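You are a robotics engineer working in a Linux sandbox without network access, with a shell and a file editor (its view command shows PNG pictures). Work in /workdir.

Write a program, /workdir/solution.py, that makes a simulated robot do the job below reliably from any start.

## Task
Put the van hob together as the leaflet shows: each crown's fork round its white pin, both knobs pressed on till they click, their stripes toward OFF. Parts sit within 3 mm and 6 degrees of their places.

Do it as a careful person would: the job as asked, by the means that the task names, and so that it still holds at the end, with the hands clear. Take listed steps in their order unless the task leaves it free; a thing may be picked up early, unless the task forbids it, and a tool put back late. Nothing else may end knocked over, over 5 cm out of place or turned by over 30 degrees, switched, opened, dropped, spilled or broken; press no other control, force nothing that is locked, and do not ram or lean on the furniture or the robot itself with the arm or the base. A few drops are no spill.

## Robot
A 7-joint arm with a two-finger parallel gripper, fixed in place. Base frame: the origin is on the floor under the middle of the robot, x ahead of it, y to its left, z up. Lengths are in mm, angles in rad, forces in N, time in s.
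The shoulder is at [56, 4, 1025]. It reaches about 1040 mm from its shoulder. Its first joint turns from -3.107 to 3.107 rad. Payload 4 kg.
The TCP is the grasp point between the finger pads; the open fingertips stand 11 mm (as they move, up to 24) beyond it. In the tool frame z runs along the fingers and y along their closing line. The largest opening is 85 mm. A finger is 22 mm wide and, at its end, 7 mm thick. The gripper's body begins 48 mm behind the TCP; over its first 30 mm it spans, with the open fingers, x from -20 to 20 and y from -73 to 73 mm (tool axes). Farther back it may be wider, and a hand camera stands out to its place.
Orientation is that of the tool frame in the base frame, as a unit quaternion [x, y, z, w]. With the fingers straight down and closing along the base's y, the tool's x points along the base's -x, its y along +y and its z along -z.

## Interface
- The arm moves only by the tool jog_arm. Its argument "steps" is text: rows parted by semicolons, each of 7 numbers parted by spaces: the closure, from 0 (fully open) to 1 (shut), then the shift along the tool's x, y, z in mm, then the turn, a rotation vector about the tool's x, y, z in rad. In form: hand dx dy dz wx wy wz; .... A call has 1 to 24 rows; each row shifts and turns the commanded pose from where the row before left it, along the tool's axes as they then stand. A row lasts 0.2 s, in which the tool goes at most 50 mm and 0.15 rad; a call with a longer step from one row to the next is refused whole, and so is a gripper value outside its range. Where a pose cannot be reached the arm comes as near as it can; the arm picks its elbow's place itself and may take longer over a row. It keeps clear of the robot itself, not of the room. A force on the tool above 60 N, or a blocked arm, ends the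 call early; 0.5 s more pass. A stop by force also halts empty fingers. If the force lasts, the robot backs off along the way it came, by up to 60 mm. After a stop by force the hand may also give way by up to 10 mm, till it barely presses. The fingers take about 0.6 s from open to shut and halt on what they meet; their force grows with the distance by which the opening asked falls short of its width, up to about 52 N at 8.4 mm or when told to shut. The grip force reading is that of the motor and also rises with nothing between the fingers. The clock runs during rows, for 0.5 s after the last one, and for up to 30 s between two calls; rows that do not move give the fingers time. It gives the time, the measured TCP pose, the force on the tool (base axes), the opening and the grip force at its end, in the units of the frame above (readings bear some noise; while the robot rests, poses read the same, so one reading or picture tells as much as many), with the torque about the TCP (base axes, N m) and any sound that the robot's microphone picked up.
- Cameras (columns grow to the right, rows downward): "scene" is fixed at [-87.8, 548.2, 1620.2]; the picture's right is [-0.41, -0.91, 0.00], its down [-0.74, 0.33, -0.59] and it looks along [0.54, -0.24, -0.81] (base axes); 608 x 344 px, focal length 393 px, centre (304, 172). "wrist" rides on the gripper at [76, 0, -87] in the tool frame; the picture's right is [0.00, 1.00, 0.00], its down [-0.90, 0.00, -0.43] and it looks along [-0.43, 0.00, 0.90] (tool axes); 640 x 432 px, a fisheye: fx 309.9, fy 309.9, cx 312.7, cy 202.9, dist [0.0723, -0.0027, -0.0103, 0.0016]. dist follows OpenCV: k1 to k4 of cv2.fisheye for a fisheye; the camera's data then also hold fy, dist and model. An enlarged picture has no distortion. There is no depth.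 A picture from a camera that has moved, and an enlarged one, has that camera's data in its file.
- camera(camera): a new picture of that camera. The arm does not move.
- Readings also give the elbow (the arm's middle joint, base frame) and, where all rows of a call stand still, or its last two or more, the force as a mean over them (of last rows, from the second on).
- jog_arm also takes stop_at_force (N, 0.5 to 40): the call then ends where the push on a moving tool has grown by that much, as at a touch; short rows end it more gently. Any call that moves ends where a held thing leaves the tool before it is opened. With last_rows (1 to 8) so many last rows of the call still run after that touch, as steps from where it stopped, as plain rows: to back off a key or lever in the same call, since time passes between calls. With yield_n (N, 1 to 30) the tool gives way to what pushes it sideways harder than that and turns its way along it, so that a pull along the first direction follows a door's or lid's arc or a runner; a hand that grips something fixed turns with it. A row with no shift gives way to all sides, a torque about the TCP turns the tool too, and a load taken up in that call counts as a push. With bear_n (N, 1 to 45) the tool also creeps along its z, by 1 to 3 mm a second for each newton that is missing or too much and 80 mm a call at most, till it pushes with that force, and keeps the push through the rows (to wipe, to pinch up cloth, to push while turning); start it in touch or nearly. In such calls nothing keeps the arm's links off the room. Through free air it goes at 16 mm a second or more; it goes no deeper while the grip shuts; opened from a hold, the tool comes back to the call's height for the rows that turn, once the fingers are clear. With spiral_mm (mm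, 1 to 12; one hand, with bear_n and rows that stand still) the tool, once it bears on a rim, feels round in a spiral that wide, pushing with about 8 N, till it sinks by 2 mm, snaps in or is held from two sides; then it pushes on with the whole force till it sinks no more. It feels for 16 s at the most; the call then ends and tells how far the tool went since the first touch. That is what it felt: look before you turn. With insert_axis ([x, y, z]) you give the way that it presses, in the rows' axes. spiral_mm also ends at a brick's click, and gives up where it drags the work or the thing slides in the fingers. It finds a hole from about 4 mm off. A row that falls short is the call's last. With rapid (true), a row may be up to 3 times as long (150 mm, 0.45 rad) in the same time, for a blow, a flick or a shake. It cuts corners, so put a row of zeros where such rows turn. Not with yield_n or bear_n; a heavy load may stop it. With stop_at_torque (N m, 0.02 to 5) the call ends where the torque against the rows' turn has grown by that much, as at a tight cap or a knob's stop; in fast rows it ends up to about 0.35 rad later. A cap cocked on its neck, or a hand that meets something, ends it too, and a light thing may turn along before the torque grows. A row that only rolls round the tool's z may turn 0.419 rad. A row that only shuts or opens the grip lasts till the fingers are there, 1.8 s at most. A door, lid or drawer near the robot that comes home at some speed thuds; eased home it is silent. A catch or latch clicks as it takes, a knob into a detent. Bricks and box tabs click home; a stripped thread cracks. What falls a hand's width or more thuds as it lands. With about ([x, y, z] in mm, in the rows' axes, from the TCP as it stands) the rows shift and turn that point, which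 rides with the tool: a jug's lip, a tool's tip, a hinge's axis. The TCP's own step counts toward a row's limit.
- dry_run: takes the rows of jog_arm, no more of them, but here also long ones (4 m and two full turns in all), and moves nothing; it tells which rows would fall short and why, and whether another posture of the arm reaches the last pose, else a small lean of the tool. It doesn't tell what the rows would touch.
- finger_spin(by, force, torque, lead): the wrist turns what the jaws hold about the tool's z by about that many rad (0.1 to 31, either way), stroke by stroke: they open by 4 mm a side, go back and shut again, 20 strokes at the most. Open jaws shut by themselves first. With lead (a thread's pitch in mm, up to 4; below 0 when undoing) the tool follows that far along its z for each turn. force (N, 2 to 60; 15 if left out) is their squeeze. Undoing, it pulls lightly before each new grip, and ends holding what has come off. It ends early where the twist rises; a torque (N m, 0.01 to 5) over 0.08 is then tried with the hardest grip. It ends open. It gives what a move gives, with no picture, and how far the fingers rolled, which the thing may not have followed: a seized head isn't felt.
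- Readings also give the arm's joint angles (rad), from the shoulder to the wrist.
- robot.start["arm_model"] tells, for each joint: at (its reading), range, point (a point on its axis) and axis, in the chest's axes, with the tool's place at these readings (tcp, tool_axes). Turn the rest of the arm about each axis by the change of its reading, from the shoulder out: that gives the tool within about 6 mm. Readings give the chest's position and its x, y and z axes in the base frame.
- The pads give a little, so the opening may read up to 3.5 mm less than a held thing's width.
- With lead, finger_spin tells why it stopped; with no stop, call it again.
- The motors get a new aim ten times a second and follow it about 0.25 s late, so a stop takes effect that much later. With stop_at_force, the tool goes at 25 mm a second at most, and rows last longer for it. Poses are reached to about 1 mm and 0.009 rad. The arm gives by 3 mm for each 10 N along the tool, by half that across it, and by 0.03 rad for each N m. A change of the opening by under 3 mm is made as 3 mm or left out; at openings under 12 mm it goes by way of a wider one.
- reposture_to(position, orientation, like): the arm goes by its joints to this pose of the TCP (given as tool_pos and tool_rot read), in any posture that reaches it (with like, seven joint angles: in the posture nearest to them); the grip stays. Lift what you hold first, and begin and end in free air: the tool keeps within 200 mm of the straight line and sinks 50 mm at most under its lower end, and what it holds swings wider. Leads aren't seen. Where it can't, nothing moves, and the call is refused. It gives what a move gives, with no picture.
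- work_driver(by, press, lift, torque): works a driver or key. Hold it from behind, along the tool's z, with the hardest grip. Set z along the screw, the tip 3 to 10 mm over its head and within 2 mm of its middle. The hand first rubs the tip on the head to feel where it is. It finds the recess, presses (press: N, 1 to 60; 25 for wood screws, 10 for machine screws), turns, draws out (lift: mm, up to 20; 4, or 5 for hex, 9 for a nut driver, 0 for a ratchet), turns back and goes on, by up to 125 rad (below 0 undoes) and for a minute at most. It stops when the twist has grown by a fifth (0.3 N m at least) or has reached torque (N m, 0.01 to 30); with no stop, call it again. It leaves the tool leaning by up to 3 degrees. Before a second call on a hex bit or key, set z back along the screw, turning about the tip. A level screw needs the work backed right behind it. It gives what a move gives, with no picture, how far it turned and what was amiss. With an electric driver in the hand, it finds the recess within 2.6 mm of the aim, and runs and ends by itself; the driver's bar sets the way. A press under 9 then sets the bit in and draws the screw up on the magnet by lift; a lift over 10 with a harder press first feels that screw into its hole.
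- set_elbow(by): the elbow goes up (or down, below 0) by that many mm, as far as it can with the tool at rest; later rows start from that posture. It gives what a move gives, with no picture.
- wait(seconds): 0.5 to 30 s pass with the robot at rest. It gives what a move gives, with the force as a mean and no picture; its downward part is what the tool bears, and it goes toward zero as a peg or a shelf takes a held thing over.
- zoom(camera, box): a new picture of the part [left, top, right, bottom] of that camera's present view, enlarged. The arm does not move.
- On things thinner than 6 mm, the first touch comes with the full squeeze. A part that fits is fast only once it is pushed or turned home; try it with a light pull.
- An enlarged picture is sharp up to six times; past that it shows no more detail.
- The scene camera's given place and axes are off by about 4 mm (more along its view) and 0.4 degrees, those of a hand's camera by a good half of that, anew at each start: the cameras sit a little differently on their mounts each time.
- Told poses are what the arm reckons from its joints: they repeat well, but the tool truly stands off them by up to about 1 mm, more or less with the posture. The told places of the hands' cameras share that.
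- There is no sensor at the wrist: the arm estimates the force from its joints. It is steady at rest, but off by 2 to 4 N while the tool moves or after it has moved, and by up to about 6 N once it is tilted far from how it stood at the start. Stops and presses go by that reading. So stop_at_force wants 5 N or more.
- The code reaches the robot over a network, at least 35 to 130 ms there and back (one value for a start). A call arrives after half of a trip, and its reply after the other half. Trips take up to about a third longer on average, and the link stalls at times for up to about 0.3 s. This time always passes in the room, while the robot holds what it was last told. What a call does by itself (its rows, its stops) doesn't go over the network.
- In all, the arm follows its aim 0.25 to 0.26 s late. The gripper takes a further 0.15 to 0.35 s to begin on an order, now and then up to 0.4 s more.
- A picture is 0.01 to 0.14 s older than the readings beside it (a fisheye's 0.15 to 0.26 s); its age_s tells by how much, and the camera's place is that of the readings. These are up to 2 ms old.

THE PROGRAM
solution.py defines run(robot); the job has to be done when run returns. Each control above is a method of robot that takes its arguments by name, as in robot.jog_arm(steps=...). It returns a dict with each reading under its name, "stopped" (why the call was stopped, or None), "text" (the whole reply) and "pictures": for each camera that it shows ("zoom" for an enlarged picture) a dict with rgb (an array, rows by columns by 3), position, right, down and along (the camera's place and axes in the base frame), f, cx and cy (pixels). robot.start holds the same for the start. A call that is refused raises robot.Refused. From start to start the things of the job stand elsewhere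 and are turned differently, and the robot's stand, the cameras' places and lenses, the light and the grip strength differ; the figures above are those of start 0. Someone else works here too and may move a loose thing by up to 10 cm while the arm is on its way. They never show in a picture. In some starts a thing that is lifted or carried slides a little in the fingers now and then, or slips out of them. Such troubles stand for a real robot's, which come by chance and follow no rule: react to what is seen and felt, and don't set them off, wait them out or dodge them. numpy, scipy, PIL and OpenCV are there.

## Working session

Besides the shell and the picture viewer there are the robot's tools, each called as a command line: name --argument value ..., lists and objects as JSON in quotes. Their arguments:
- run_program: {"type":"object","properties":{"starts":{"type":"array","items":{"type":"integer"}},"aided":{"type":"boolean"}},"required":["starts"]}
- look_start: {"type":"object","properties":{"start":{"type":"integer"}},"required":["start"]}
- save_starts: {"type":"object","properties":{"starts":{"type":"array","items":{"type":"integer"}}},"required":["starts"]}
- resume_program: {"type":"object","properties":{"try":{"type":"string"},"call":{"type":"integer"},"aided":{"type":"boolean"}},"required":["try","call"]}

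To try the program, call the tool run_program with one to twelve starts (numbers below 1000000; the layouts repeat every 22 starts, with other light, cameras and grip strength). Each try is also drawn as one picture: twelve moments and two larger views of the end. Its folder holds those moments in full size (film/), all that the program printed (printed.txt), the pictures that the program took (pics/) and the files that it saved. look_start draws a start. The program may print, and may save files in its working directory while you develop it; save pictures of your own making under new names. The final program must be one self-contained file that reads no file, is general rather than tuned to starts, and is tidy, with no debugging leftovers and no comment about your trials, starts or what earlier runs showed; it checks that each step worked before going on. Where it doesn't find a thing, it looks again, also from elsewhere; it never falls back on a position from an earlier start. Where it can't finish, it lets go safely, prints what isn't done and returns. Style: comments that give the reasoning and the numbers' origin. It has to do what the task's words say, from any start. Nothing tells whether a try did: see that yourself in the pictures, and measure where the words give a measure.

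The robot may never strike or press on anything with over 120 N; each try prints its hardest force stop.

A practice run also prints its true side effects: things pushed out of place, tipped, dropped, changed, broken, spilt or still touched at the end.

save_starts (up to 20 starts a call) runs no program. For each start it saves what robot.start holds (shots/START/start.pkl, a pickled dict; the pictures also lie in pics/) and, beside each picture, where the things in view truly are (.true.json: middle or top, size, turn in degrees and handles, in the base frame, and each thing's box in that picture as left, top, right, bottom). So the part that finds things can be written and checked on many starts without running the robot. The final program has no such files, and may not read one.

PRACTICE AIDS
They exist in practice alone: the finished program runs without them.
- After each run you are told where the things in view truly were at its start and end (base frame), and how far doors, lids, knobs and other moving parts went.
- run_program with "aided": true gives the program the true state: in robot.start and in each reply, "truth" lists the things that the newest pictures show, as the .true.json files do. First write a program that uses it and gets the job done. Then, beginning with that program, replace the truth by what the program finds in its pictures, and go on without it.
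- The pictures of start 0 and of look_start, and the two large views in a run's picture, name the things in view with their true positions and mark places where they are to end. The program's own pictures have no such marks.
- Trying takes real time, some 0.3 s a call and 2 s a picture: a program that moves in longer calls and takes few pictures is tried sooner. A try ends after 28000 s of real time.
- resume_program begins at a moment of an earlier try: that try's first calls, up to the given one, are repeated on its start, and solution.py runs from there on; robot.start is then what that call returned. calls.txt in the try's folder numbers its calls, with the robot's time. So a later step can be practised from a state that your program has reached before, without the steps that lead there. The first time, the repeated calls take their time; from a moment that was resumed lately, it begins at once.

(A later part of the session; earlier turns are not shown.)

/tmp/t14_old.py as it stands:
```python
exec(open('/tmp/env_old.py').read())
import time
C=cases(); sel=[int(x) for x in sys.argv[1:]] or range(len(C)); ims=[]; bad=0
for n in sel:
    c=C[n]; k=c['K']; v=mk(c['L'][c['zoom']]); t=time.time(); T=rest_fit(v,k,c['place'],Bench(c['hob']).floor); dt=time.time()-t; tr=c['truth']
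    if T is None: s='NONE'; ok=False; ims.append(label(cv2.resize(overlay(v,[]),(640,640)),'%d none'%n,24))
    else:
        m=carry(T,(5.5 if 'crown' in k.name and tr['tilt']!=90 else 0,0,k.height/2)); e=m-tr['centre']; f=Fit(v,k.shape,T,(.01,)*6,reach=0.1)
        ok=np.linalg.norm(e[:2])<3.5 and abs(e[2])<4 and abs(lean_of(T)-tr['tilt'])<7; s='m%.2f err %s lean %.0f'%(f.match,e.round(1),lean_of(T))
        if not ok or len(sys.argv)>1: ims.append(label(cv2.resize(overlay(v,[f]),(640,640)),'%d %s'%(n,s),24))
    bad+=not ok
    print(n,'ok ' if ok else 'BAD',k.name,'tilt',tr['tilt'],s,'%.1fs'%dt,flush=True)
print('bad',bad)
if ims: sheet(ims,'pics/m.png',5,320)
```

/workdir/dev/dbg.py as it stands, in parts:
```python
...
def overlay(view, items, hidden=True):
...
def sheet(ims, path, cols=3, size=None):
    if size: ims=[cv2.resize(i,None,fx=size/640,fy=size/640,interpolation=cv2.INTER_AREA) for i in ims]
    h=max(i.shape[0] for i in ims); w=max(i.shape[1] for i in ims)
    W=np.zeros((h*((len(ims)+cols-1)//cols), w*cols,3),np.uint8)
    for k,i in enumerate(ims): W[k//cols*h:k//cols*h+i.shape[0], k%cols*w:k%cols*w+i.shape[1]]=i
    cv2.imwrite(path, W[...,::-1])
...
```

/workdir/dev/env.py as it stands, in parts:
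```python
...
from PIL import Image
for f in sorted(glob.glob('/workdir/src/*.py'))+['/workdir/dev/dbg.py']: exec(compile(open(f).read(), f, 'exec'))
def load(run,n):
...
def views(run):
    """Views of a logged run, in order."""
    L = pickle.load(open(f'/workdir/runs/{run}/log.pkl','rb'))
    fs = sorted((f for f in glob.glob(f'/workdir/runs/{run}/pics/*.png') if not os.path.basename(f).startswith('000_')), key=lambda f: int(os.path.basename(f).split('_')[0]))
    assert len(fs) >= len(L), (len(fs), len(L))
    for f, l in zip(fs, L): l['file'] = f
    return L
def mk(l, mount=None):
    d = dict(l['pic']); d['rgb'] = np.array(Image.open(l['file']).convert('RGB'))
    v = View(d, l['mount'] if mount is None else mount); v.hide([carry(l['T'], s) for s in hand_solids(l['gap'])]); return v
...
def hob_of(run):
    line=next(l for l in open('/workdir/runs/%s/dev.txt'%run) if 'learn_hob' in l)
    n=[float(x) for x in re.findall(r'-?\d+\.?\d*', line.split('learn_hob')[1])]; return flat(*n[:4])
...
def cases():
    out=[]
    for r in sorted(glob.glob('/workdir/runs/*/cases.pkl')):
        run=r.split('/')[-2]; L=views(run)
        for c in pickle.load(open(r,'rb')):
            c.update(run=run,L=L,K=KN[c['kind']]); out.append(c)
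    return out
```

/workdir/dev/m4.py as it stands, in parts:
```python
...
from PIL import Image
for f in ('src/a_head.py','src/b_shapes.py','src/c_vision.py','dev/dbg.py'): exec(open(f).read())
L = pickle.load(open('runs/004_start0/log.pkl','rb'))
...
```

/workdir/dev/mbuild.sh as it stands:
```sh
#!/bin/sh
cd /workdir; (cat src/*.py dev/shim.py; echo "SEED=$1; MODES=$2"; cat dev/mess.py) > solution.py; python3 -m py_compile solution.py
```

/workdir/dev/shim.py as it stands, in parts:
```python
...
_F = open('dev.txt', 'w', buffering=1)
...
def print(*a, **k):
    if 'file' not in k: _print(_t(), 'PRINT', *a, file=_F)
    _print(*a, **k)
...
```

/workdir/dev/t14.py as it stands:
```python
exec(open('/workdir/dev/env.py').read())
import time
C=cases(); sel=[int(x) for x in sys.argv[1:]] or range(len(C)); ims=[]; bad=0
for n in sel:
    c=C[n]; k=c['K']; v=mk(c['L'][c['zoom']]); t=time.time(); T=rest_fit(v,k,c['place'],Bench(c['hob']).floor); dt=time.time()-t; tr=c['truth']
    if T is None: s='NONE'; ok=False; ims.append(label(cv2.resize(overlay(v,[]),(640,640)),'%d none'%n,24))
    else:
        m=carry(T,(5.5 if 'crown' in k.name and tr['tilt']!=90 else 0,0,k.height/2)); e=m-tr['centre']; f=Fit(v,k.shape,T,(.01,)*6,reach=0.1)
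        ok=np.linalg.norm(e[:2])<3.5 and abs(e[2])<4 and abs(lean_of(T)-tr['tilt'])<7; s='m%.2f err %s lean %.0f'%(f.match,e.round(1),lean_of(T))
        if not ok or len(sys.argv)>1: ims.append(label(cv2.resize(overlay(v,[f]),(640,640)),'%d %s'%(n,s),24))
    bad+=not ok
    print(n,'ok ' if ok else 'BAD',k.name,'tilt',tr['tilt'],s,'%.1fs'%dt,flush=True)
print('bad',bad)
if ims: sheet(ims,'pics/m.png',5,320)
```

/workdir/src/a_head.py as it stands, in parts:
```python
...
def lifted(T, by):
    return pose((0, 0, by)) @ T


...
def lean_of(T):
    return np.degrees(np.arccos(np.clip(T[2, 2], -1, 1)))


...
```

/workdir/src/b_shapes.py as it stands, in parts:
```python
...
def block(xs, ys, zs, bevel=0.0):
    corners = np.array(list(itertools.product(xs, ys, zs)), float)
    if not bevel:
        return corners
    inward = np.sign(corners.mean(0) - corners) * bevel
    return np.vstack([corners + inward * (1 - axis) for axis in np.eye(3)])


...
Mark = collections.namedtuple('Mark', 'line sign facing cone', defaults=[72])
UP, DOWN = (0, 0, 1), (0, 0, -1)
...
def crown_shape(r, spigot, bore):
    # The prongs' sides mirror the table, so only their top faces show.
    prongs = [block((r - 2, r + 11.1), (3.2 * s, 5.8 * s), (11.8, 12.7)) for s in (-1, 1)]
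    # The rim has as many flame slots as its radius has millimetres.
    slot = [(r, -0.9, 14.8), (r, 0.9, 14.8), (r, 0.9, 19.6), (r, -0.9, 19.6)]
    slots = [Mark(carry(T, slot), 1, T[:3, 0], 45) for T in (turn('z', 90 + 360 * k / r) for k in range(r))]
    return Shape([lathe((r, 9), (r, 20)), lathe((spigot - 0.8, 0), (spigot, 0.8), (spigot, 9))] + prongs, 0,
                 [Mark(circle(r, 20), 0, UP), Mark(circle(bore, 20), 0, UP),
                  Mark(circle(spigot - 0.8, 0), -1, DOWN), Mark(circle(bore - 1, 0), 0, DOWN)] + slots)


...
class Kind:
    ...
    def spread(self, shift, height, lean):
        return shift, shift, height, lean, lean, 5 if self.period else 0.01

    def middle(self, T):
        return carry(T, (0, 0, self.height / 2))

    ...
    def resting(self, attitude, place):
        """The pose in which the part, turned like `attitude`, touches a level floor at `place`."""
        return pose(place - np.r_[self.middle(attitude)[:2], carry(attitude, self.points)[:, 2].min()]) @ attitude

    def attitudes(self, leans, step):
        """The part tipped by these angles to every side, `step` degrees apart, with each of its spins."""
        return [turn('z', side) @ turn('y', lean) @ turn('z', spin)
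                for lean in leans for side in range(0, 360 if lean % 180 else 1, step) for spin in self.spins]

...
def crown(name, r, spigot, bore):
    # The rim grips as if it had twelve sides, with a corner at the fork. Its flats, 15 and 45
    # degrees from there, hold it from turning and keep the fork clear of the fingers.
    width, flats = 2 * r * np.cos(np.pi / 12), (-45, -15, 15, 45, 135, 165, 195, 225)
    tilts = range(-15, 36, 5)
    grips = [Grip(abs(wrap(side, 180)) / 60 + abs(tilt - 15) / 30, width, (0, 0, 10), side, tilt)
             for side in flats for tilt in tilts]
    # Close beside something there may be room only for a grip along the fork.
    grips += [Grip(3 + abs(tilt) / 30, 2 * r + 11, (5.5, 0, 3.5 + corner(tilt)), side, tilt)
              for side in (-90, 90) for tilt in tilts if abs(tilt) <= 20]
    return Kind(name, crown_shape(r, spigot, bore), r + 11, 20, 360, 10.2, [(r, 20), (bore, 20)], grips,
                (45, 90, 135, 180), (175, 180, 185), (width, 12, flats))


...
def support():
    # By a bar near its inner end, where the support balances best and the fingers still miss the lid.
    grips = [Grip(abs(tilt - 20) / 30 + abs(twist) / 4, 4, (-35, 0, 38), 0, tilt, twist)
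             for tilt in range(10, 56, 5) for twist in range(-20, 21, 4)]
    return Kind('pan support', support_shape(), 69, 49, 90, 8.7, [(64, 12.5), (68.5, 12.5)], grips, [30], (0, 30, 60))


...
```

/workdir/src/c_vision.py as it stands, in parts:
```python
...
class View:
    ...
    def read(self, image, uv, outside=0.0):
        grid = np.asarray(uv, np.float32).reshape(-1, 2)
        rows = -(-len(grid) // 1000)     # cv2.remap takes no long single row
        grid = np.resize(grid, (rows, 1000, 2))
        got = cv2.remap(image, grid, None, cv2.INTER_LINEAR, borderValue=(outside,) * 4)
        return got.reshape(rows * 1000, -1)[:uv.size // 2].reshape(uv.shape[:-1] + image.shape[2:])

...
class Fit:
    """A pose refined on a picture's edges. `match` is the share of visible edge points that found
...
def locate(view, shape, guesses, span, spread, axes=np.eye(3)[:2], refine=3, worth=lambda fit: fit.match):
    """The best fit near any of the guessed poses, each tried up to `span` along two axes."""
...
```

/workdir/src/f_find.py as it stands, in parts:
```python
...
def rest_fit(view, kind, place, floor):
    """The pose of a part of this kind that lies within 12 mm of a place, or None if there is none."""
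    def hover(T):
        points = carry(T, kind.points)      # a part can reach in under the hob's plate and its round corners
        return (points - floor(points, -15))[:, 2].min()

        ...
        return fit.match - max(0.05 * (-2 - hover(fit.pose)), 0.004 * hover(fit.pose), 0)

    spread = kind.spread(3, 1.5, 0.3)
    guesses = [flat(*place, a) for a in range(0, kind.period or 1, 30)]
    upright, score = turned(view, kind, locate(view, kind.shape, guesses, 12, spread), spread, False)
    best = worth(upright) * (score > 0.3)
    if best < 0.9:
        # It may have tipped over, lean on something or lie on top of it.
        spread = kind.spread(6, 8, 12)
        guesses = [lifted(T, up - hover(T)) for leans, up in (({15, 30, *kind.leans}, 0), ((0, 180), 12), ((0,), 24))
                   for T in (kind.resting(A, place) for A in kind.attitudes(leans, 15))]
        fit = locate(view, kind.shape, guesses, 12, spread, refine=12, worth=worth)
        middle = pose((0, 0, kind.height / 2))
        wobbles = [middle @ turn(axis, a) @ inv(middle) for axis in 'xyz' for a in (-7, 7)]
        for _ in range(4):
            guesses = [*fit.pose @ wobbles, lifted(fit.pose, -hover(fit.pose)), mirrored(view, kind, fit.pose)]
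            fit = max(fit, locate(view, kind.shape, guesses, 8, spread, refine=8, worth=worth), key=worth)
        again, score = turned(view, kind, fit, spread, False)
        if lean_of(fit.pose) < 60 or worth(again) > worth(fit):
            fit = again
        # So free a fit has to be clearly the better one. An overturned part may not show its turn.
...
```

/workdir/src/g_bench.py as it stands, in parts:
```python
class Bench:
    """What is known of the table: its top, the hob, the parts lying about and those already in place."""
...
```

```bash
cd /workdir && tail -5 /tmp/t14.txt && sed 's#/workdir/src/#/workdir/bak/src_015/#' dev/env.py > /tmp/env_old.py && sed 's#/workdir/dev/env.py#/tmp/env_old.py#' dev/t14.py > /tmp/t14_old.py && echo OLD && python3 /tmp/t14_old.py 12 14 46 72 80 81 83 && echo NEW && python3 dev/t14.py 12 14 46 47 72 73 80 81 83
```

```text
86 ok  small crown tilt 0 m0.79 err [ 1.2 -0.9  0.4] lean 0 5.5s
87 ok  small crown tilt 0 m0.79 err [ 1.4 -0.8  1.1] lean 0 5.6s
88 ok  large lid tilt 6 m0.96 err [ 0.8 -0.9 -0.1] lean 6 2.8s
89 ok  large lid tilt 6 m0.93 err [ 0.7 -1.  -0.2] lean 5 2.8s
bad 6
OLD
12 BAD small crown tilt 90 m0.84 err [-2.9  2.   4.6] lean 91 2.4s
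14 BAD small crown tilt 90 m0.83 err [-4.5  2.6  4.5] lean 90 2.4s
46 ok  large lid tilt 180 m0.94 err [0.2 1.1 1.5] lean 180 1.1s
72 BAD small crown tilt 180 m0.83 err [-0.  -0.  -6.9] lean 0 2.0s
80 ok  knob tilt 90 m0.74 err [0.7 1.2 3. ] lean 90 3.9s
81 BAD knob tilt 90 NONE 3.9s
83 BAD knob tilt 90 NONE 4.0s
bad 5
NEW
12 BAD small crown tilt 90 m0.84 err [-2.9  2.   4.6] lean 91 4.7s
14 BAD small crown tilt 90 m0.83 err [-4.5  2.6  4.5] lean 90 4.8s
46 BAD large lid tilt 180 NONE 2.4s
47 ok  large lid tilt 180 m1.00 err [0.4 0.9 1.4] lean 180 2.5s
72 BAD small crown tilt 180 m0.83 err [-0.  -0.  -6.9] lean 0 4.7s
73 ok  small crown tilt 180 m0.92 err [ 0.2 -0.2  1.3] lean 179 4.9s
80 ok  knob tilt 90 m0.42 err [0.7 1.1 3. ] lean 90 6.5s
81 ok  knob tilt 90 m0.21 err [0.8 0.5 3.2] lean 89 6.8s
83 ok  knob tilt 90 m0.04 err [0.8 1.5 3. ] lean 90 6.5s
bad 4
```

View /workdir/pics/m.png

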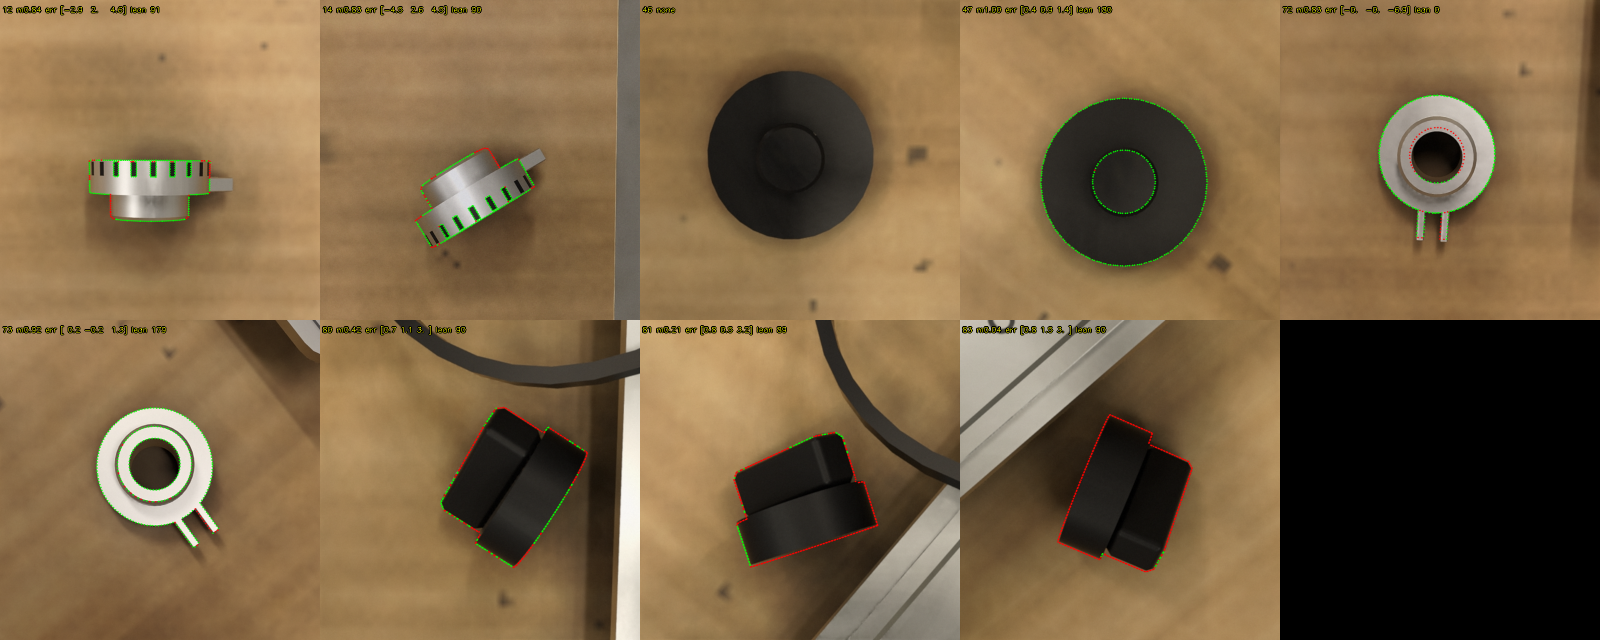

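```bash
cd /workdir && cat > dev/t25.py <<'E'
exec(open('/workdir/dev/env.py').read())
C=cases(); _F=Fit.__init__
def f(self,view,shape,T,*a,**k):
    _F(self,view,shape,T,*a,**k); log.append('l%.0f z%.0f>l%.0f z%.0f m%.2f'%(lean_of(T),K.middle(T)[2]-c['place'][2],lean_of(self.pose),K.middle(self.pose)[2]-c['place'][2],self.match))
Fit.__init__=f
for n in map(int,sys.argv[1:]):
    c=C[n]; K=c['K']; log=[]; rest_fit(mk(c['L'][c['zoom']]),K,c['place'],Bench(c['hob']).floor); print(n,c['truth']['centre'],c['place'],' | '.join(log[:24]),'...',log[-1])
E
python3 dev/t25.py 46 72
```

```text
46 [353.0, 280.0, 747.0] [352.85 275.28 741.26] l0 z7>l0 z5 m0.21 | l15 z10>l8 z10 m0.25 | l15 z10>l16 z10 m0.28 | l15 z10>l14 z10 m0.29 | l15 z10>l17 z9 m0.30 | l15 z10>l16 z9 m0.28 | l15 z10>l15 z10 m0.31 | l15 z10>l20 z10 m0.30 | l15 z10>l18 z9 m0.29 | l15 z10>l17 z9 m0.31 | l15 z10>l19 z10 m0.29 | l15 z10>l22 z13 m0.20 | l15 z10>l22 z12 m0.20 | l18 z9>l18 z10 m0.31 | l17 z10>l16 z9 m0.30 | l17 z9>l16 z9 m0.30 | l17 z9>l16 z9 m0.30 | l10 z9>l14 z10 m0.29 | l24 z9>l25 z13 m0.21 | l18 z9>l14 z10 m0.31 | l20 z9>l12 z4 m0.44 | l18 z9>l18 z10 m0.31 | l17 z10>l16 z9 m0.30 | l17 z9>l16 z9 m0.30 ... l20 z9>l12 z4 m0.44
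72 [323.0, 405.0, 750.0] [323.78 405.18 741.17] l0 z10>l0 z2 m0.73 | l0 z10>l0 z2 m0.73 | l0 z10>l0 z6 m0.47 | l0 z2>l0 z2 m0.83 | l15 z13>l9 z2 m0.83 | l15 z13>l2 z2 m0.72 | l15 z13>l2 z2 m0.71 | l15 z13>l2 z2 m0.72 | l15 z13>l9 z2 m0.71 | l15 z13>l9 z2 m0.70 | l15 z13>l9 z2 m0.72 | l15 z13>l9 z2 m0.70 | l15 z13>l9 z2 m0.73 | l15 z13>l2 z2 m0.71 | l15 z13>l1 z2 m0.71 | l15 z13>l2 z2 m0.71 | l1 z2>l6 z2 m0.83 | l2 z2>l6 z2 m0.83 | l16 z2>l9 z2 m0.84 | l12 z2>l6 z2 m0.84 | l11 z2>l6 z2 m0.85 | l9 z2>l8 z2 m0.73 | l9 z2>l9 z2 m0.71 | l9 z12>l6 z2 m0.84 ... l1 z2>l0 z2 m0.82
```

```bash
cd /workdir && python3 - <<'E'
def sub(f, a, b):
    s=open(f).read(); assert s.count(a)==1,(f,a,s.count(a)); open(f,'w').write(s.replace(a,b))
sub('src/f_find.py', """        spread = kind.spread(6, 8, 12)
        guesses = [lifted(T, up - hover(T)) for leans, up in (({15, 30, *kind.leans}, 0), ((0, 180), 12), ((0,), 24))
                   for T in (kind.resting(A, place) for A in kind.attitudes(leans, 15))]
        fit = locate(view, kind.shape, guesses, 12, spread, refine=12, worth=worth)
""", """        spread, fits = kind.spread(6, 8, 12), []
        for lean, up in [(lean, 0) for lean in {15, 30, *kind.leans}] + [(0, 12), (180, 12), (0, 24)]:
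            guesses = [kind.resting(A, place) for A in kind.attitudes([lean], 15)]
            guesses = [lifted(T, up - hover(T)) for T in guesses]
            fits.append(locate(view, kind.shape, guesses, 12, spread, refine=5, worth=worth))
        fit = max(fits, key=worth)
""")
E
(python3 dev/t14.py $(seq 0 44) > /tmp/a.txt 2>&1 &); python3 dev/t14.py $(seq 45 89) > /tmp/b.txt 2>&1; sleep 45; grep -h "BAD\|^bad" /tmp/a.txt /tmp/b.txt; cat dev/t18.py dev/t19.py
```

```text
12 BAD small crown tilt 90 m0.84 err [-2.9  2.   4.6] lean 91 5.6s
13 BAD small crown tilt 90 m0.66 err [-2.4  1.8  4.7] lean 90 5.7s
14 BAD small crown tilt 90 m0.83 err [-4.5  2.6  4.5] lean 90 5.1s
15 BAD small crown tilt 90 NONE 5.4s
bad 0
# rest_fit on the confirm views of normal runs: same result as then?
exec(open('/workdir/dev/env.py').read())
import time
for run in sys.argv[1:]:
    b=Bench(hob_of(run)); out=[]
    for i,l in enumerate(views(run)):
        if l['tag'] in('confirm','find') and l['pic'].get('dist') is None and l.get('fits'):
            n,T0,T,m=max(l['fits'],key=lambda f:f[3]); k=KN[n]; v=mk(l); t=time.time()
            P=rest_fit(v,k,b.floor(T[:3,3]+(3,-2,0)),b.floor)
            out.append('%s:%s m%.2f %s %.0fs'%(i,n[:9],m,'NONE' if P is None else 'd%.1f l%.0f'%(np.linalg.norm((P-T)[:3,3]),lean_of(P)),time.time()-t))
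    print(run,' | '.join(out),flush=True)
exec(open('/workdir/dev/env.py').read())
ims=[]
def test(run,i,v,k,place,b,what):
    P=rest_fit(v,k,place,b.floor)
    if P is not None:
        f=Fit(v,k.shape,P,(.01,)*6,reach=0.1); p=carry(P,k.points); h=(p-b.floor(p))[:,2].min()
        print(run,i,k.name,'ON',what,'m%.2f lean %.0f hover %.0f'%(f.match,lean_of(P),h),flush=True); ims.append(label(cv2.resize(overlay(v,[f]),(640,640)),'%s on %s'%(k.name,what),24))
for run in sys.argv[1:]:
    b=Bench(hob_of(run)); seen=set()
    for i,l in enumerate(views(run)):
        if l['tag'] in('confirm','find') and l['pic'].get('dist') is None and l.get('fits'):
            n,T0,T,m=max(l['fits'],key=lambda f:f[3]); v=mk(l)
            if n in seen: continue
            seen.add(n)
            for k in KINDS[:4]+KINDS[5:]:
                if k.name!=n: test(run,i,v,k,b.floor(T[:3,3]),b,n)
        if i in (2,4):
            v=mk(l,views(run)[8]['mount']); x=-90 if i==2 else 90
            for k in KINDS[:4]+KINDS[5:]:
                test(run,i,v,k,b.floor(carry(b.hob,(x,0,0))),b,'cup%d'%x)
if ims: sheet(ims[:20],'pics/m.png',5,300)
```

```bash
cd /workdir && python3 - <<'E'
def sub(f, a, b):
    s=open(f).read(); assert s.count(a)==1,(f,a,s.count(a)); open(f,'w').write(s.replace(a,b))
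sub('src/b_shapes.py', """    # The prongs' sides mirror the table, so only their top faces show.
    prongs = [block((r - 2, r + 11.1), (3.2 * s, 5.8 * s), (11.8, 12.7)) for s in (-1, 1)]
""", """    # Seen from above, the prongs' sides mirror the table, so only their top faces show.
    prongs = [block((r - 2, r + 11.1), (3.2 * s, 5.8 * s), (11.8, 12.7)) for s in (-1, 1)]
    side = np.array([(r, 5.8, 9), (r + 11.1, 5.8, 9), (r + 11.1, 5.8, 12.7), (r, 5.8, 12.7)])
    sides = [Mark(side * (1, s, 1), 0, (0, s, 0), 35) for s in (-1, 1)]
""")
sub('src/b_shapes.py', "0, DOWN)] + slots)", "0, DOWN)] + sides + slots)")
sub('src/b_shapes.py', "(45, 90, 135, 180), (175, 180, 185)", "(45, 90, 135, 180), (90, 175, 185, 270)")
E
python3 dev/t14.py 12 13 14 15 84 85 72 73
```

```text
12 BAD small crown tilt 90 m0.84 err [-2.9  2.   4.6] lean 91 6.9s
13 BAD small crown tilt 90 m0.66 err [-2.4  1.8  4.7] lean 90 6.8s
14 BAD small crown tilt 90 m0.83 err [-4.5  2.6  4.5] lean 90 6.4s
15 BAD small crown tilt 90 m0.59 err [-4.6  2.5  4.7] lean 89 6.7s
84 ok  large crown tilt 42 m0.65 err [-0.2 -1.6  0.3] lean 41 6.6s
85 ok  large crown tilt 42 m0.79 err [-0.2 -1.6  0.4] lean 41 6.3s
72 ok  small crown tilt 180 m0.95 err [-0.1 -0.1  1.2] lean 180 6.5s
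73 ok  small crown tilt 180 m0.94 err [ 0.2 -0.2  1.3] lean 179 5.8s
bad 4
```

View /workdir/pics/m.png

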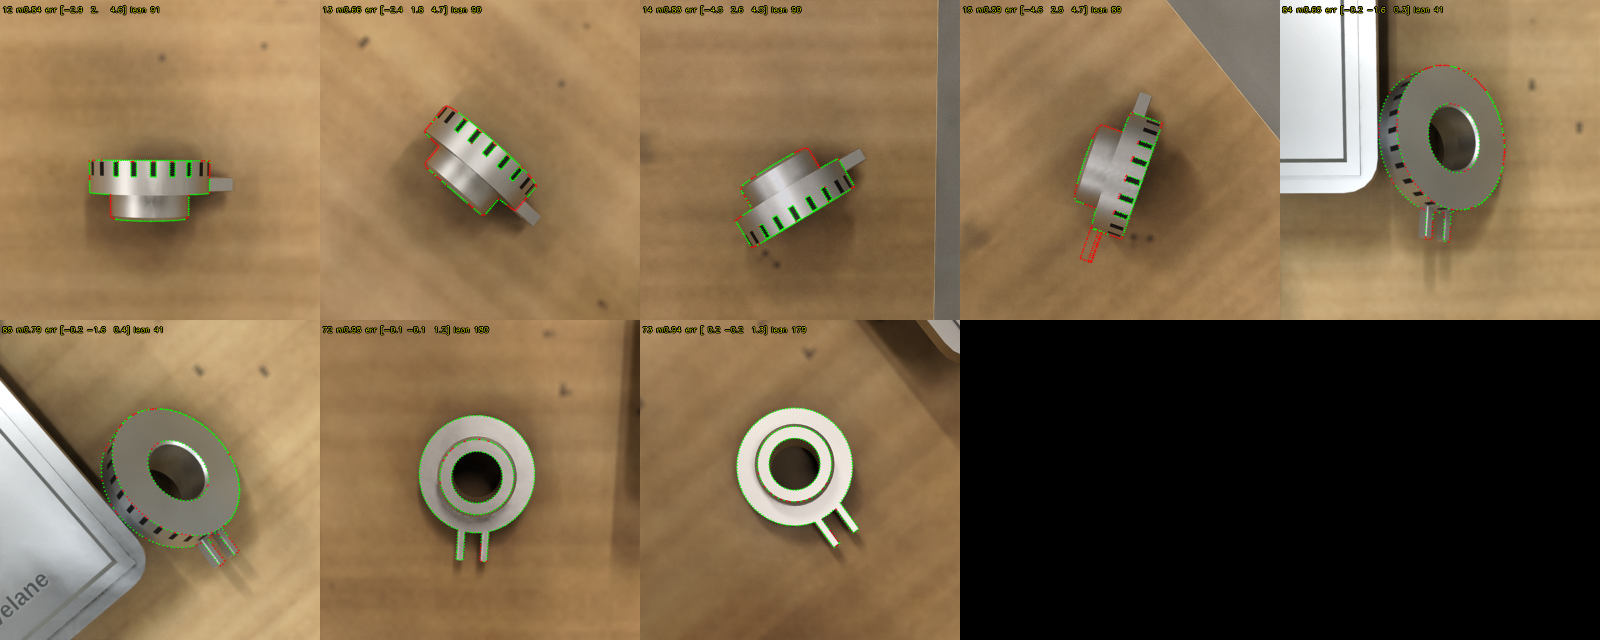

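```bash
cd /workdir && python3 - <<'E'
def sub(f, a, b):
    s=open(f).read(); assert s.count(a)==1,(f,a,s.count(a)); open(f,'w').write(s.replace(a,b))
sub('src/b_shapes.py', """    # Seen from above, the prongs' sides mirror the table, so only their top faces show.
    prongs = [block((r - 2, r + 11.1), (3.2 * s, 5.8 * s), (11.8, 12.7)) for s in (-1, 1)]
    side = np.array([(r, 5.8, 9), (r + 11.1, 5.8, 9), (r + 11.1, 5.8, 12.7), (r, 5.8, 12.7)])
    sides = [Mark(side * (1, s, 1), 0, (0, s, 0), 35) for s in (-1, 1)]
""", """    # The prongs' sides mirror the table, so only their top faces show.
    prongs = [block((r - 2, r + 11.1), (3.2 * s, 5.8 * s), (11.8, 12.7)) for s in (-1, 1)]
""")
sub('src/b_shapes.py', "0, DOWN)] + sides + slots)", "0, DOWN)] + slots)")
sub('src/b_shapes.py', "(45, 90, 135, 180), (90, 175, 185, 270)", "(45, 90, 135, 180), (175, 180, 185)")
E
(timeout 540 python3 dev/t19.py 014_start22 014_start25 > /tmp/a.txt 2>&1 &); timeout 500 python3 dev/t18.py 014_start22 014_start23 014_start24 014_start25 014_start26 014_start28 014_start30 | sed 's/pan suppo/sup/g; s/large /L/g; s/small /S/g'; sleep 200; echo FP; cat /tmp/a.txt; pgrep -f t19; dev/mbuild.sh 6 "['edge']"
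```

```text
014_start22 10:Lcro m0.98 d0.0 l0 0s | 17:Scro m0.97 d0.0 l0 0s | 24:Llid m0.98 d0.0 l0 0s | 31:Slid m1.00 d0.0 l0 0s | 38:sup m0.85 d0.0 l0 4s | 45:sup m0.81 d0.0 l0 4s | 52:knob m0.97 d0.0 l1 0s | 59:knob m0.95 d0.0 l0 0s
014_start23 10:Lcro m0.98 d0.0 l0 0s | 17:Scro m0.94 d0.0 l0 0s | 24:Llid m0.99 d0.0 l0 0s | 31:Slid m1.00 d0.0 l0 0s | 38:sup m0.84 d0.0 l0 4s | 45:sup m0.96 d0.0 l0 0s | 52:knob m0.98 d0.0 l0 0s | 59:knob m0.92 d0.0 l0 0s
014_start24 10:Lcro m0.98 d0.0 l0 0s | 17:Scro m0.98 d0.0 l0 0s | 24:Llid m0.97 d0.0 l0 0s | 31:Slid m1.00 d0.0 l0 0s | 34:Slid m1.00 d0.0 l0 0s | 41:sup m0.91 d0.0 l0 0s | 45:sup m0.90 d0.0 l0 4s | 52:sup m0.84 d0.0 l0 4s | 59:knob m0.97 d0.0 l0 0s | 66:knob m0.94 d0.1 l0 0s
014_start25 10:Lcro m0.99 d0.0 l0 0s | 17:Scro m0.93 d0.0 l0 0s | 24:Llid m0.99 d0.0 l0 0s | 27:Llid m0.87 d0.1 l0 2s | 34:Slid m1.00 d0.0 l0 0s | 41:sup m0.91 d0.0 l0 4s | 48:sup m0.90 d0.0 l0 4s | 55:knob m0.98 d0.0 l0 0s | 62:knob m0.91 d0.0 l1 0s
014_start26 10:Lcro m0.98 d0.0 l0 0s | 17:Scro m0.95 d0.0 l0 0s | 24:Llid m0.92 d0.1 l0 2s | 31:Slid m1.00 d0.0 l0 0s | 34:Slid m1.00 d0.0 l0 0s | 41:sup m0.80 d0.0 l0 4s | 48:sup m0.82 d0.0 l0 4s | 55:knob m0.95 d0.0 l0 0s | 62:knob m0.98 d0.0 l0 0s
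014_start28 10:Lcro m0.98 d0.0 l0 0s | 13:Lcro m0.98 d0.0 l0 0s | 20:Scro m0.97 d0.0 l0 0s | 24:Scro m0.97 d0.0 l0 0s | 31:Llid m0.87 d0.2 l0 2s | 38:Slid m1.00 d0.0 l0 0s | 45:sup m0.93 d0.0 l0 0s | 52:sup m0.87 d0.0 l0 5s | 59:knob m0.96 d0.0 l0 0s | 66:knob m0.96 d0.0 l0 0s
014_start30 10:Lcro m0.98 d0.0 l0 0s | 17:Scro m0.95 d0.0 l0 0s | 24:Llid m0.93 d0.0 l0 0s | 31:Slid m1.00 d0.0 l0 0s | 38:sup m0.91 d0.0 l0 4s | 45:sup m0.90 d0.0 l0 5s | 52:knob m0.93 d0.0 l0 0s | 59:knob m0.91 d0.0 l0 0s
FP
014_start22 31 knob ON small lid m0.80 lean 172 hover 32
014_start25 34 knob ON small lid m0.80 lean 171 hover 31
5574
5578
```

run_program --starts '[0,2,3,6,10]' --aided true

```text
start 0: the program ran to its end; ended at 1310 s after 722 calls; force stops 0; side effects: none; picture: runs/019_start0/film.png
truly, at the start (base frame, mm): large burner crown middle [602.0, 24.0, 750.0], turned 28.0 degrees; large burner lid middle [188.0, 468.0, 747.0], turned -75.0 degrees; small burner crown middle [283.0, 399.0, 750.0], turned -70.0 degrees; small burner lid middle [672.0, -47.0, 747.0], turned -128.0 degrees; pan support middle [346.0, 580.0, 764.0], turned -128.0 degrees; pan support middle [812.0, 105.0, 764.0], turned 37.0 degrees; hob knob middle [435.0, 168.0, 753.0], turned -82.0 degrees; hob knob middle [742.0, 6.0, 753.0], turned 80.0 degrees
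truly, at the end (base frame, mm): large burner crown middle [520.0, 378.0, 793.0], turned -45.0 degrees; large burner lid middle [524.0, 383.0, 804.0], turned 115.0 degrees; small burner crown middle [646.0, 251.0, 793.0], turned -44.0 degrees; small burner lid middle [650.0, 255.0, 804.0], turned -28.0 degrees; pan support middle [523.0, 381.0, 798.0], turned 135.0 degrees; pan support middle [651.0, 254.0, 798.0], turned 45.0 degrees; hob knob middle [487.0, 275.0, 797.0], turned -45.0 degrees; hob knob middle [544.0, 219.0, 797.0], turned -45.0 degrees; van hob middle [569.0, 301.0, 771.0], turned -45.0 degrees
Trying again: the large crown is not where it was.
Trying again: mess.
Trying again: mess.
Trying again: mess.
Trying again: mess.
Trying again: mess.
Trying again: mess.
Trying again: mess.
Trying again: mess.
The hob is together.

start 2: the program ran to its end; ended at 1112 s after 513 calls; force stops 0; side effects: none; picture: runs/019_start2/film.png
truly, at the start (base frame, mm): large burner crown middle [743.0, -29.0, 750.0], turned 134.0 degrees; large burner lid middle [478.0, 159.0, 747.0], turned -13.0 degrees; small burner crown middle [236.0, 366.0, 750.0], turned 173.0 degrees; small burner lid middle [791.0, -125.0, 747.0], turned -14.0 degrees; pan support middle [501.0, 558.0, 764.0], turned -56.0 degrees; pan support middle [869.0, 54.0, 764.0], turned 54.0 degrees; hob knob middle [411.0, 393.0, 753.0], turned 68.0 degrees; hob knob middle [579.0, 36.0, 753.0], turned 96.0 degrees; van hob middle [640.0, 230.0, 771.0], turned -45.0 degrees
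truly, at the end (base frame, mm): 
Trying again: mess.
Trying again: the fingers closed to 34.5 mm, which is not the small crown.
Trying again: mess.
Trying again: mess.
Trying again: the large lid is not where it was.
Trying again: mess.
Trying again: no grip reaches the small lid.
Trying again: no grip reaches the small lid.
Trying again: no grip reaches the small lid.
Trying again: no grip reaches the small lid.
Trying again: no grip reaches the small lid.
Trying again: no grip reaches the small lid.
Trying again: no grip reaches the small lid.
Trying again: no grip reaches the small lid.
Trying again: no grip reaches the small lid.
Stopped: the small lid could not be fitted.
Not done: small lid, left pan support, right pan support, left knob, right knob.

start 3: the program ran to its end; ended at 1550 s after 765 calls; force stops 0; side effects: none; picture: runs/019_start3/film.png
truly, at the start (base frame, mm): large burner crown middle [401.0, 206.0, 750.0], turned -58.0 degrees; large burner lid middle [322.0, 475.0, 747.0], turned 122.0 degrees; small burner crown middle [283.0, 329.0, 750.0], turned 9.0 degrees; small burner lid middle [727.0, -55.0, 747.0], turned -126.0 degrees; pan support middle [412.0, 594.0, 764.0], turned 72.0 degrees; pan support middle [832.0, 134.0, 764.0], turned -13.0 degrees; hob knob middle [347.0, 269.0, 753.0], turned -35.0 degrees; hob knob middle [593.0, 63.0, 753.0], turned -37.0 degrees; terminal thumb nut middle [168.0, 610.0, 751.0], turned -45.0 degrees; terminal thumb nut middle [129.0, 649.0, 751.0], turned -45.0 degrees; terminal thumb nut middle [211.0, 652.0, 751.0], turned -45.0 degrees; terminal thumb nut middle [171.0, 692.0, 751.0], turned -45.0 degrees; copper cell link middle [71.0, 707.0, 746.0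], turned -49.0 degrees; terminal thumb nut middle [253.0, 694.0, 751.0], turned -45.0 degrees; terminal thumb nut middle [213.0, 734.0, 751.0], turned -45.0 degrees; copper cell link middle [113.0, 750.0, 746.0], turned -44.0 degrees
truly, at the end (base frame, mm): large burner crown middle [519.0, 378.0, 793.0], turned -44.0 degrees; large burner lid middle [524.0, 382.0, 804.0], turned 177.0 degrees; small burner crown middle [647.0, 251.0, 793.0], turned -45.0 degrees; small burner lid middle [650.0, 255.0, 804.0], turned -144.0 degrees; pan support middle [524.0, 382.0, 798.0], turned -45.0 degrees; pan support middle [652.0, 255.0, 798.0], turned -45.0 degrees; hob knob middle [515.0, 168.0, 753.0], turned 117.0 degrees; hob knob middle [487.0, 275.0, 797.0], turned -45.0 degrees; van hob middle [569.0, 301.0, 771.0], turned -45.0 degrees
Trying again: mess.
Trying again: mess.
Trying again: mess.
Trying again: mess.
Trying again: the small lid is not where it was.
Trying again: mess.
Trying again: mess.
Trying again: mess.
Trying again: mess.
Trying again: no grip reaches the knob.
Trying again: no grip reaches the knob.
Trying again: no grip reaches the knob.
Trying again: no grip reaches the knob.
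Trying again: no grip reaches the knob.
Trying again: no grip reaches the knob.
Trying again: no grip reaches the knob.
Trying again: no grip reaches the knob.
Trying again: no grip reaches the knob.
Stopped: the knob could not be fitted.
Not done: right knob.

start 6: the program ran to its end; ended at 1447 s after 771 calls; force stops 0; side effects: none; picture: runs/019_start6/film.png
truly, at the start (base frame, mm): large burner crown middle [675.0, -47.0, 750.0], turned -56.0 degrees; large burner lid middle [349.0, 403.0, 747.0], turned -133.0 degrees; small burner crown middle [285.0, 356.0, 750.0], turned 120.0 degrees; small burner lid middle [541.0, 36.0, 747.0], turned -91.0 degrees; pan support middle [462.0, 591.0, 764.0], turned 92.0 degrees; pan support middle [872.0, 35.0, 764.0], turned 138.0 degrees; hob knob middle [227.0, 393.0, 753.0], turned -94.0 degrees; hob knob middle [794.0, -84.0, 753.0], turned 95.0 degrees; terminal thumb nut middle [168.0, 539.0, 751.0], turned -45.0 degrees; terminal thumb nut middle [211.0, 581.0, 751.0], turned -45.0 degrees; terminal thumb nut middle [129.0, 578.0, 751.0], turned -45.0 degrees; terminal thumb nut middle [171.0, 621.0, 751.0], turned -45.0 degrees; terminal thumb nut middle [253.0, 624.0, 751.0], turned -45.0 degrees; terminal thumb nut middle [214.0, 663.0, 751.0], turned -45.0 degrees; copper cell link middle [71.0, 636.0, 746.0], turned -49.0 degrees; copper cell link middle [113.0, 679.0, 746.0], turned -44.0 degrees
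truly, at the end (base frame, mm): large burner crown middle [520.0, 307.0, 793.0], turned -44.0 degrees; large burner lid middle [524.0, 311.0, 804.0], turned -159.0 degrees; small burner crown middle [647.0, 180.0, 793.0], turned -44.0 degrees; small burner lid middle [651.0, 184.0, 804.0], turned 149.0 degrees; pan support middle [652.0, 184.0, 798.0], turned 45.0 degrees; pan support middle [523.0, 312.0, 798.0], turned -134.0 degrees; hob knob middle [544.0, 148.0, 797.0], turned -45.0 degrees; hob knob middle [487.0, 204.0, 797.0], turned -45.0 degrees; van hob middle [569.0, 230.0, 771.0], turned -45.0 degrees
Trying again: mess.
Trying again: mess.
Trying again: mess.
Trying again: mess.
Trying again: mess.
Trying again: mess.
Trying again: mess.
Trying again: mess.
The hob is together.

start 10: the program ran to its end; ended at 491 s after 168 calls; force stops 0; side effects: none; picture: runs/019_start10/film.png
truly, at the start (base frame, mm): large burner crown middle [718.0, -52.0, 750.0], turned -22.0 degrees; large burner lid middle [278.0, 329.0, 747.0], turned 111.0 degrees; small burner crown middle [512.0, 129.0, 750.0], turned 71.0 degrees; small burner lid middle [825.0, -141.0, 747.0], turned -110.0 degrees; pan support middle [466.0, 498.0, 764.0], turned 173.0 degrees; pan support middle [863.0, 19.0, 764.0], turned 166.0 degrees; hob knob middle [435.0, 178.0, 753.0], turned 126.0 degrees; hob knob middle [614.0, 35.0, 753.0], turned -19.0 degrees
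truly, at the end (base frame, mm): large burner crown middle [751.0, 46.0, 750.0], turned -18.0 degrees; large burner lid middle [278.0, 329.0, 747.0], turned 111.0 degrees; small burner crown middle [512.0, 129.0, 750.0], turned 71.0 degrees; small burner lid middle [825.0, -141.0, 747.0], turned -110.0 degrees; pan support middle [466.0, 498.0, 764.0], turned 173.0 degrees; pan support middle [863.0, 19.0, 764.0], turned 166.0 degrees; hob knob middle [435.0, 178.0, 753.0], turned 126.0 degrees; hob knob middle [614.0, 35.0, 753.0], turned -19.0 degrees; van hob middle [640.0, 230.0, 771.0], turned -45.0 degrees
Trying again: mess.
Trying again: no grip reaches the large crown.
Trying again: no grip reaches the large crown.
Trying again: no grip reaches the large crown.
Trying again: no grip reaches the large crown.
Trying again: no grip reaches the large crown.
Trying again: no grip reaches the large crown.
Trying again: no grip reaches the large crown.
Trying again: no grip reaches the large crown.
Trying again: no grip reaches the large crown.
Stopped: the large crown could not be fitted.
Not done: large crown, small crown, large lid, small lid, left pan support, right pan support, left knob, right knob.
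```

```bash
cd /workdir; cat /tmp/a.txt; for r in runs/019_*; do echo $r; grep "MESS\|GAVE\|PRINT\|=== done\|way_to_table" $r/dev.txt | grep -v "again: mess" | cut -c1-130 | sed 's/#### MESS edge//; s/dropped at.*//; s/fit_part === //; s/PRINT Trying again//; s/way_to_table cost/T/; s/ cam .* l/ l/; s/cpu.*//' | tr -s ' ' | tr '\n' '|'; echo; done
```

```text
014_start22 31 knob ON small lid m0.80 lean 172 hover 32
014_start25 34 knob ON small lid m0.80 lean 171 hover 31
runs/019_start0
 66.0 : the large crown is not where it was.| 129.2 large crown | 222.4 done large crown | 258.6 small crown | 296.1 T 1.0 take tilt 70 l70.0) tilt 40 | 446.0 done small crown | 485.5 large lid | 512.1 T 1.0 take tilt 9 l0.0) tilt 50 | 619.0 done large lid | 652.8 small lid | 720.5 done small lid | 760.0 pan support | 835.3 done pan support | 878.4 pan support | 959.0 done pan support | 993.6 knob |1073.1 done knob |1112.0 knob |1146.8 T 1.0 take tilt 24 l30.0) tilt 80 |1280.0 done knob |1309.8 PRINT The hob is together.|
runs/019_start10
 81.7 large crown | 124.6 TROUBLE in way_to_table no grip reaches the large crown| 124.6 : no grip reaches the large crown.| 169.6 TROUBLE in way_to_table no grip reaches the large crown| 169.6 : no grip reaches the large crown.| 215.2 TROUBLE in way_to_table no grip reaches the large crown| 215.2 : no grip reaches the large crown.| 257.7 TROUBLE in way_to_table no grip reaches the large crown| 257.7 : no grip reaches the large crown.| 301.1 TROUBLE in way_to_table no grip reaches the large crown| 301.1 : no grip reaches the large crown.| 345.4 TROUBLE in way_to_table no grip reaches the large crown| 345.4 : no grip reaches the large crown.| 391.3 TROUBLE in way_to_table no grip reaches the large crown| 391.3 : no grip reaches the large crown.| 431.3 TROUBLE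 in way_to_table no grip reaches the large crown| 431.3 : no grip reaches the large crown.| 474.3 TROUBLE in way_to_table no grip reaches the large crown| 474.3 : no grip reaches the large crown.| 482.8 #### GAVE UP large crown the large crown could not be fitted| 482.8 PRINT Stopped: the large crown could not be fitted.| 490.9 PRINT Not done: large crown, small crown, large lid, small lid, left pan support, right pan support, left knob, right knob.|
runs/019_start2
 86.6 large crown | 128.4 T 1.0 take tilt 40 l70.0) tilt 70 | 286.2 done large crown | 321.0 : the fingers closed to 34.5 mm, which is not the small crown.| 386.9 small crown | 427.6 T 1.0 take tilt 40 l70.0) tilt 70 | 564.2 done small crown | 602.4 large lid | 630.3 T 0.5 take tilt 21 l40.0) tilt 70 | 639.3 : the large lid is not where it was.| 666.3 T 1.0 take tilt 10 l0.0) tilt 40 | 801.0 done large lid | 841.9 small lid | 868.8 TROUBLE in way_to_table no grip reaches the small lid| 868.8 : no grip reaches the small lid.| 898.5 TROUBLE in way_to_table no grip reaches the small lid| 898.5 : no grip reaches the small lid.| 928.4 TROUBLE in way_to_table no grip reaches the small lid| 928.4 : no grip reaches the small lid.| 955.0 TROUBLE in way_to_table no grip reaches the small lid| 955.0 : no grip reaches the small lid.| 983.2 TROUBLE in way_to_table no grip reaches the small lid| 983.2 : no grip reaches the small lid.|1012.7 TROUBLE in way_to_table no grip reaches the small lid|1012.7 : no grip reaches the small lid.|1042.3 TROUBLE in way_to_table no grip reaches the small lid|1042.3 : no grip reaches the small lid.|1069.2 TROUBLE in way_to_table no grip reaches the small lid|1069.2 : no grip reaches the small lid.|1097.7 TROUBLE in way_to_table no grip reaches the small lid|1097.7 : no grip reaches the small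 lid.|1103.9 #### GAVE UP small lid the small lid could not be fitted|1103.9 PRINT Stopped: the small lid could not be fitted.|1111.9 PRINT Not done: small lid, left pan support, right pan support, left knob, right knob.|
runs/019_start3
 74.6 large crown | 113.3 T 1.0 take tilt 70 l70.0) tilt 40 | 246.8 done large crown | 280.6 small crown | 375.6 done small crown | 410.5 large lid | 479.4 done large lid | 516.4 small lid | 541.3 T 1.0 take tilt 70 l70.0) tilt 40 | 623.1 : the small lid is not where it was.| 703.9 done small lid | 746.8 pan support | 822.6 done pan support | 864.0 pan support | 942.8 done pan support | 981.5 knob |1013.5 T 1.0 take tilt 41 l20.0) tilt 70 |1152.3 done knob |1194.8 knob |1226.5 TROUBLE in way_to_table no grip reaches the knob|1226.5 : no grip reaches the knob.|1265.0 TROUBLE in way_to_table no grip reaches the knob|1265.0 : no grip reaches the knob.|1305.5 TROUBLE in way_to_table no grip reaches the knob|1305.5 : no grip reaches the knob.|1341.2 TROUBLE in way_to_table no grip reaches the knob|1341.2 : no grip reaches the knob.|1377.3 TROUBLE in way_to_table no grip reaches the knob|1377.3 : no grip reaches the knob.|1416.6 TROUBLE in way_to_table no grip reaches the knob|1416.6 : no grip reaches the knob.|1456.4 TROUBLE in way_to_table no grip reaches the knob|1456.4 : no grip reaches the knob.|1494.2 TROUBLE in way_to_table no grip reaches the knob|1494.2 : no grip reaches the knob.|1533.2 TROUBLE in way_to_table no grip reaches the knob|1533.2 : no grip reaches the knob.|1543.5 #### GAVE UP knob the knob could not be fitted|1543.5 PRINT Stopped: the knob could not be fitted.|1550.3 PRINT Not done: right knob.|
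runs/019_start6
 78.6 large crown | 118.4 T 0.5 take tilt 36 l0.0) tilt 60 | 267.7 done large crown | 304.8 small crown | 342.8 T 1.0 take tilt 40 l70.0) tilt 70 | 478.7 done small crown | 513.2 large lid | 578.4 done large lid | 611.3 small lid | 637.6 T 1.0 take tilt 70 l70.0) tilt 40 | 746.5 done small lid | 787.6 pan support | 876.0 done pan support | 922.7 pan support |1008.2 done pan support |1046.9 knob |1080.7 T 1.0 take tilt 21 l0.0) tilt 70 |1211.3 done knob |1254.4 knob |1286.5 T 0.5 take tilt 41 l20.0) tilt 70 |1415.8 done knob |1447.0 PRINT The hob is together.|
```

```bash
cd /workdir && for s in 2 3 10; do grep -B2 -m1 "TROUBLE in way_to_table" runs/019_start$s/dev.txt | cut -c1-170; done; python3 - <<'E'
exec(open('/workdir/dev/env.py').read())
ims=[]
for s in 2,3,10:
    run='019_start%d'%s; L=views(run); txt=open('runs/%s/dev.txt'%run).read(); txt=txt[:txt.index('TROUBLE in way_to_table')]
    i=int(re.findall(r'rest_fit .* v(\d+) at',txt)[-1]); w=int(re.findall(r'fallen_sightings v(\d+)',txt)[-1])
    ims+=[overlay(mk(L[i]),[],False),overlay(mk(L[w]),[],False)]
sheet(ims[::2]+ims[1::2],'pics/m.png',3,480)
E
```

```text
 868.8 rest_fit small lid v65 at (775,28,741) [m0.52 t1.00 l0][m1.00 t1.00 l180] -> (777.4 29.8 755.6 y-60.0 l179.7)
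 868.8 way_to_seat None
 868.8 TROUBLE in way_to_table no grip reaches the small lid
1226.5 rest_fit knob v107 at (513,171,740) [m0.13 t0.07 l0][m0.95 t0.86 l131] -> (511.3 176.1 761.9 y27.0 l130.7)
1226.5 way_to_seat None
1226.5 TROUBLE in way_to_table no grip reaches the knob
 124.6 rest_fit large crown v14 at (746,42,740) [m0.30 t0.78 l0][m0.83 t0.86 l180] -> (749.7 42.0 760.1 y71.5 l179.9)
 124.6 way_to_seat None
 124.6 TROUBLE in way_to_table no grip reaches the large crown
```

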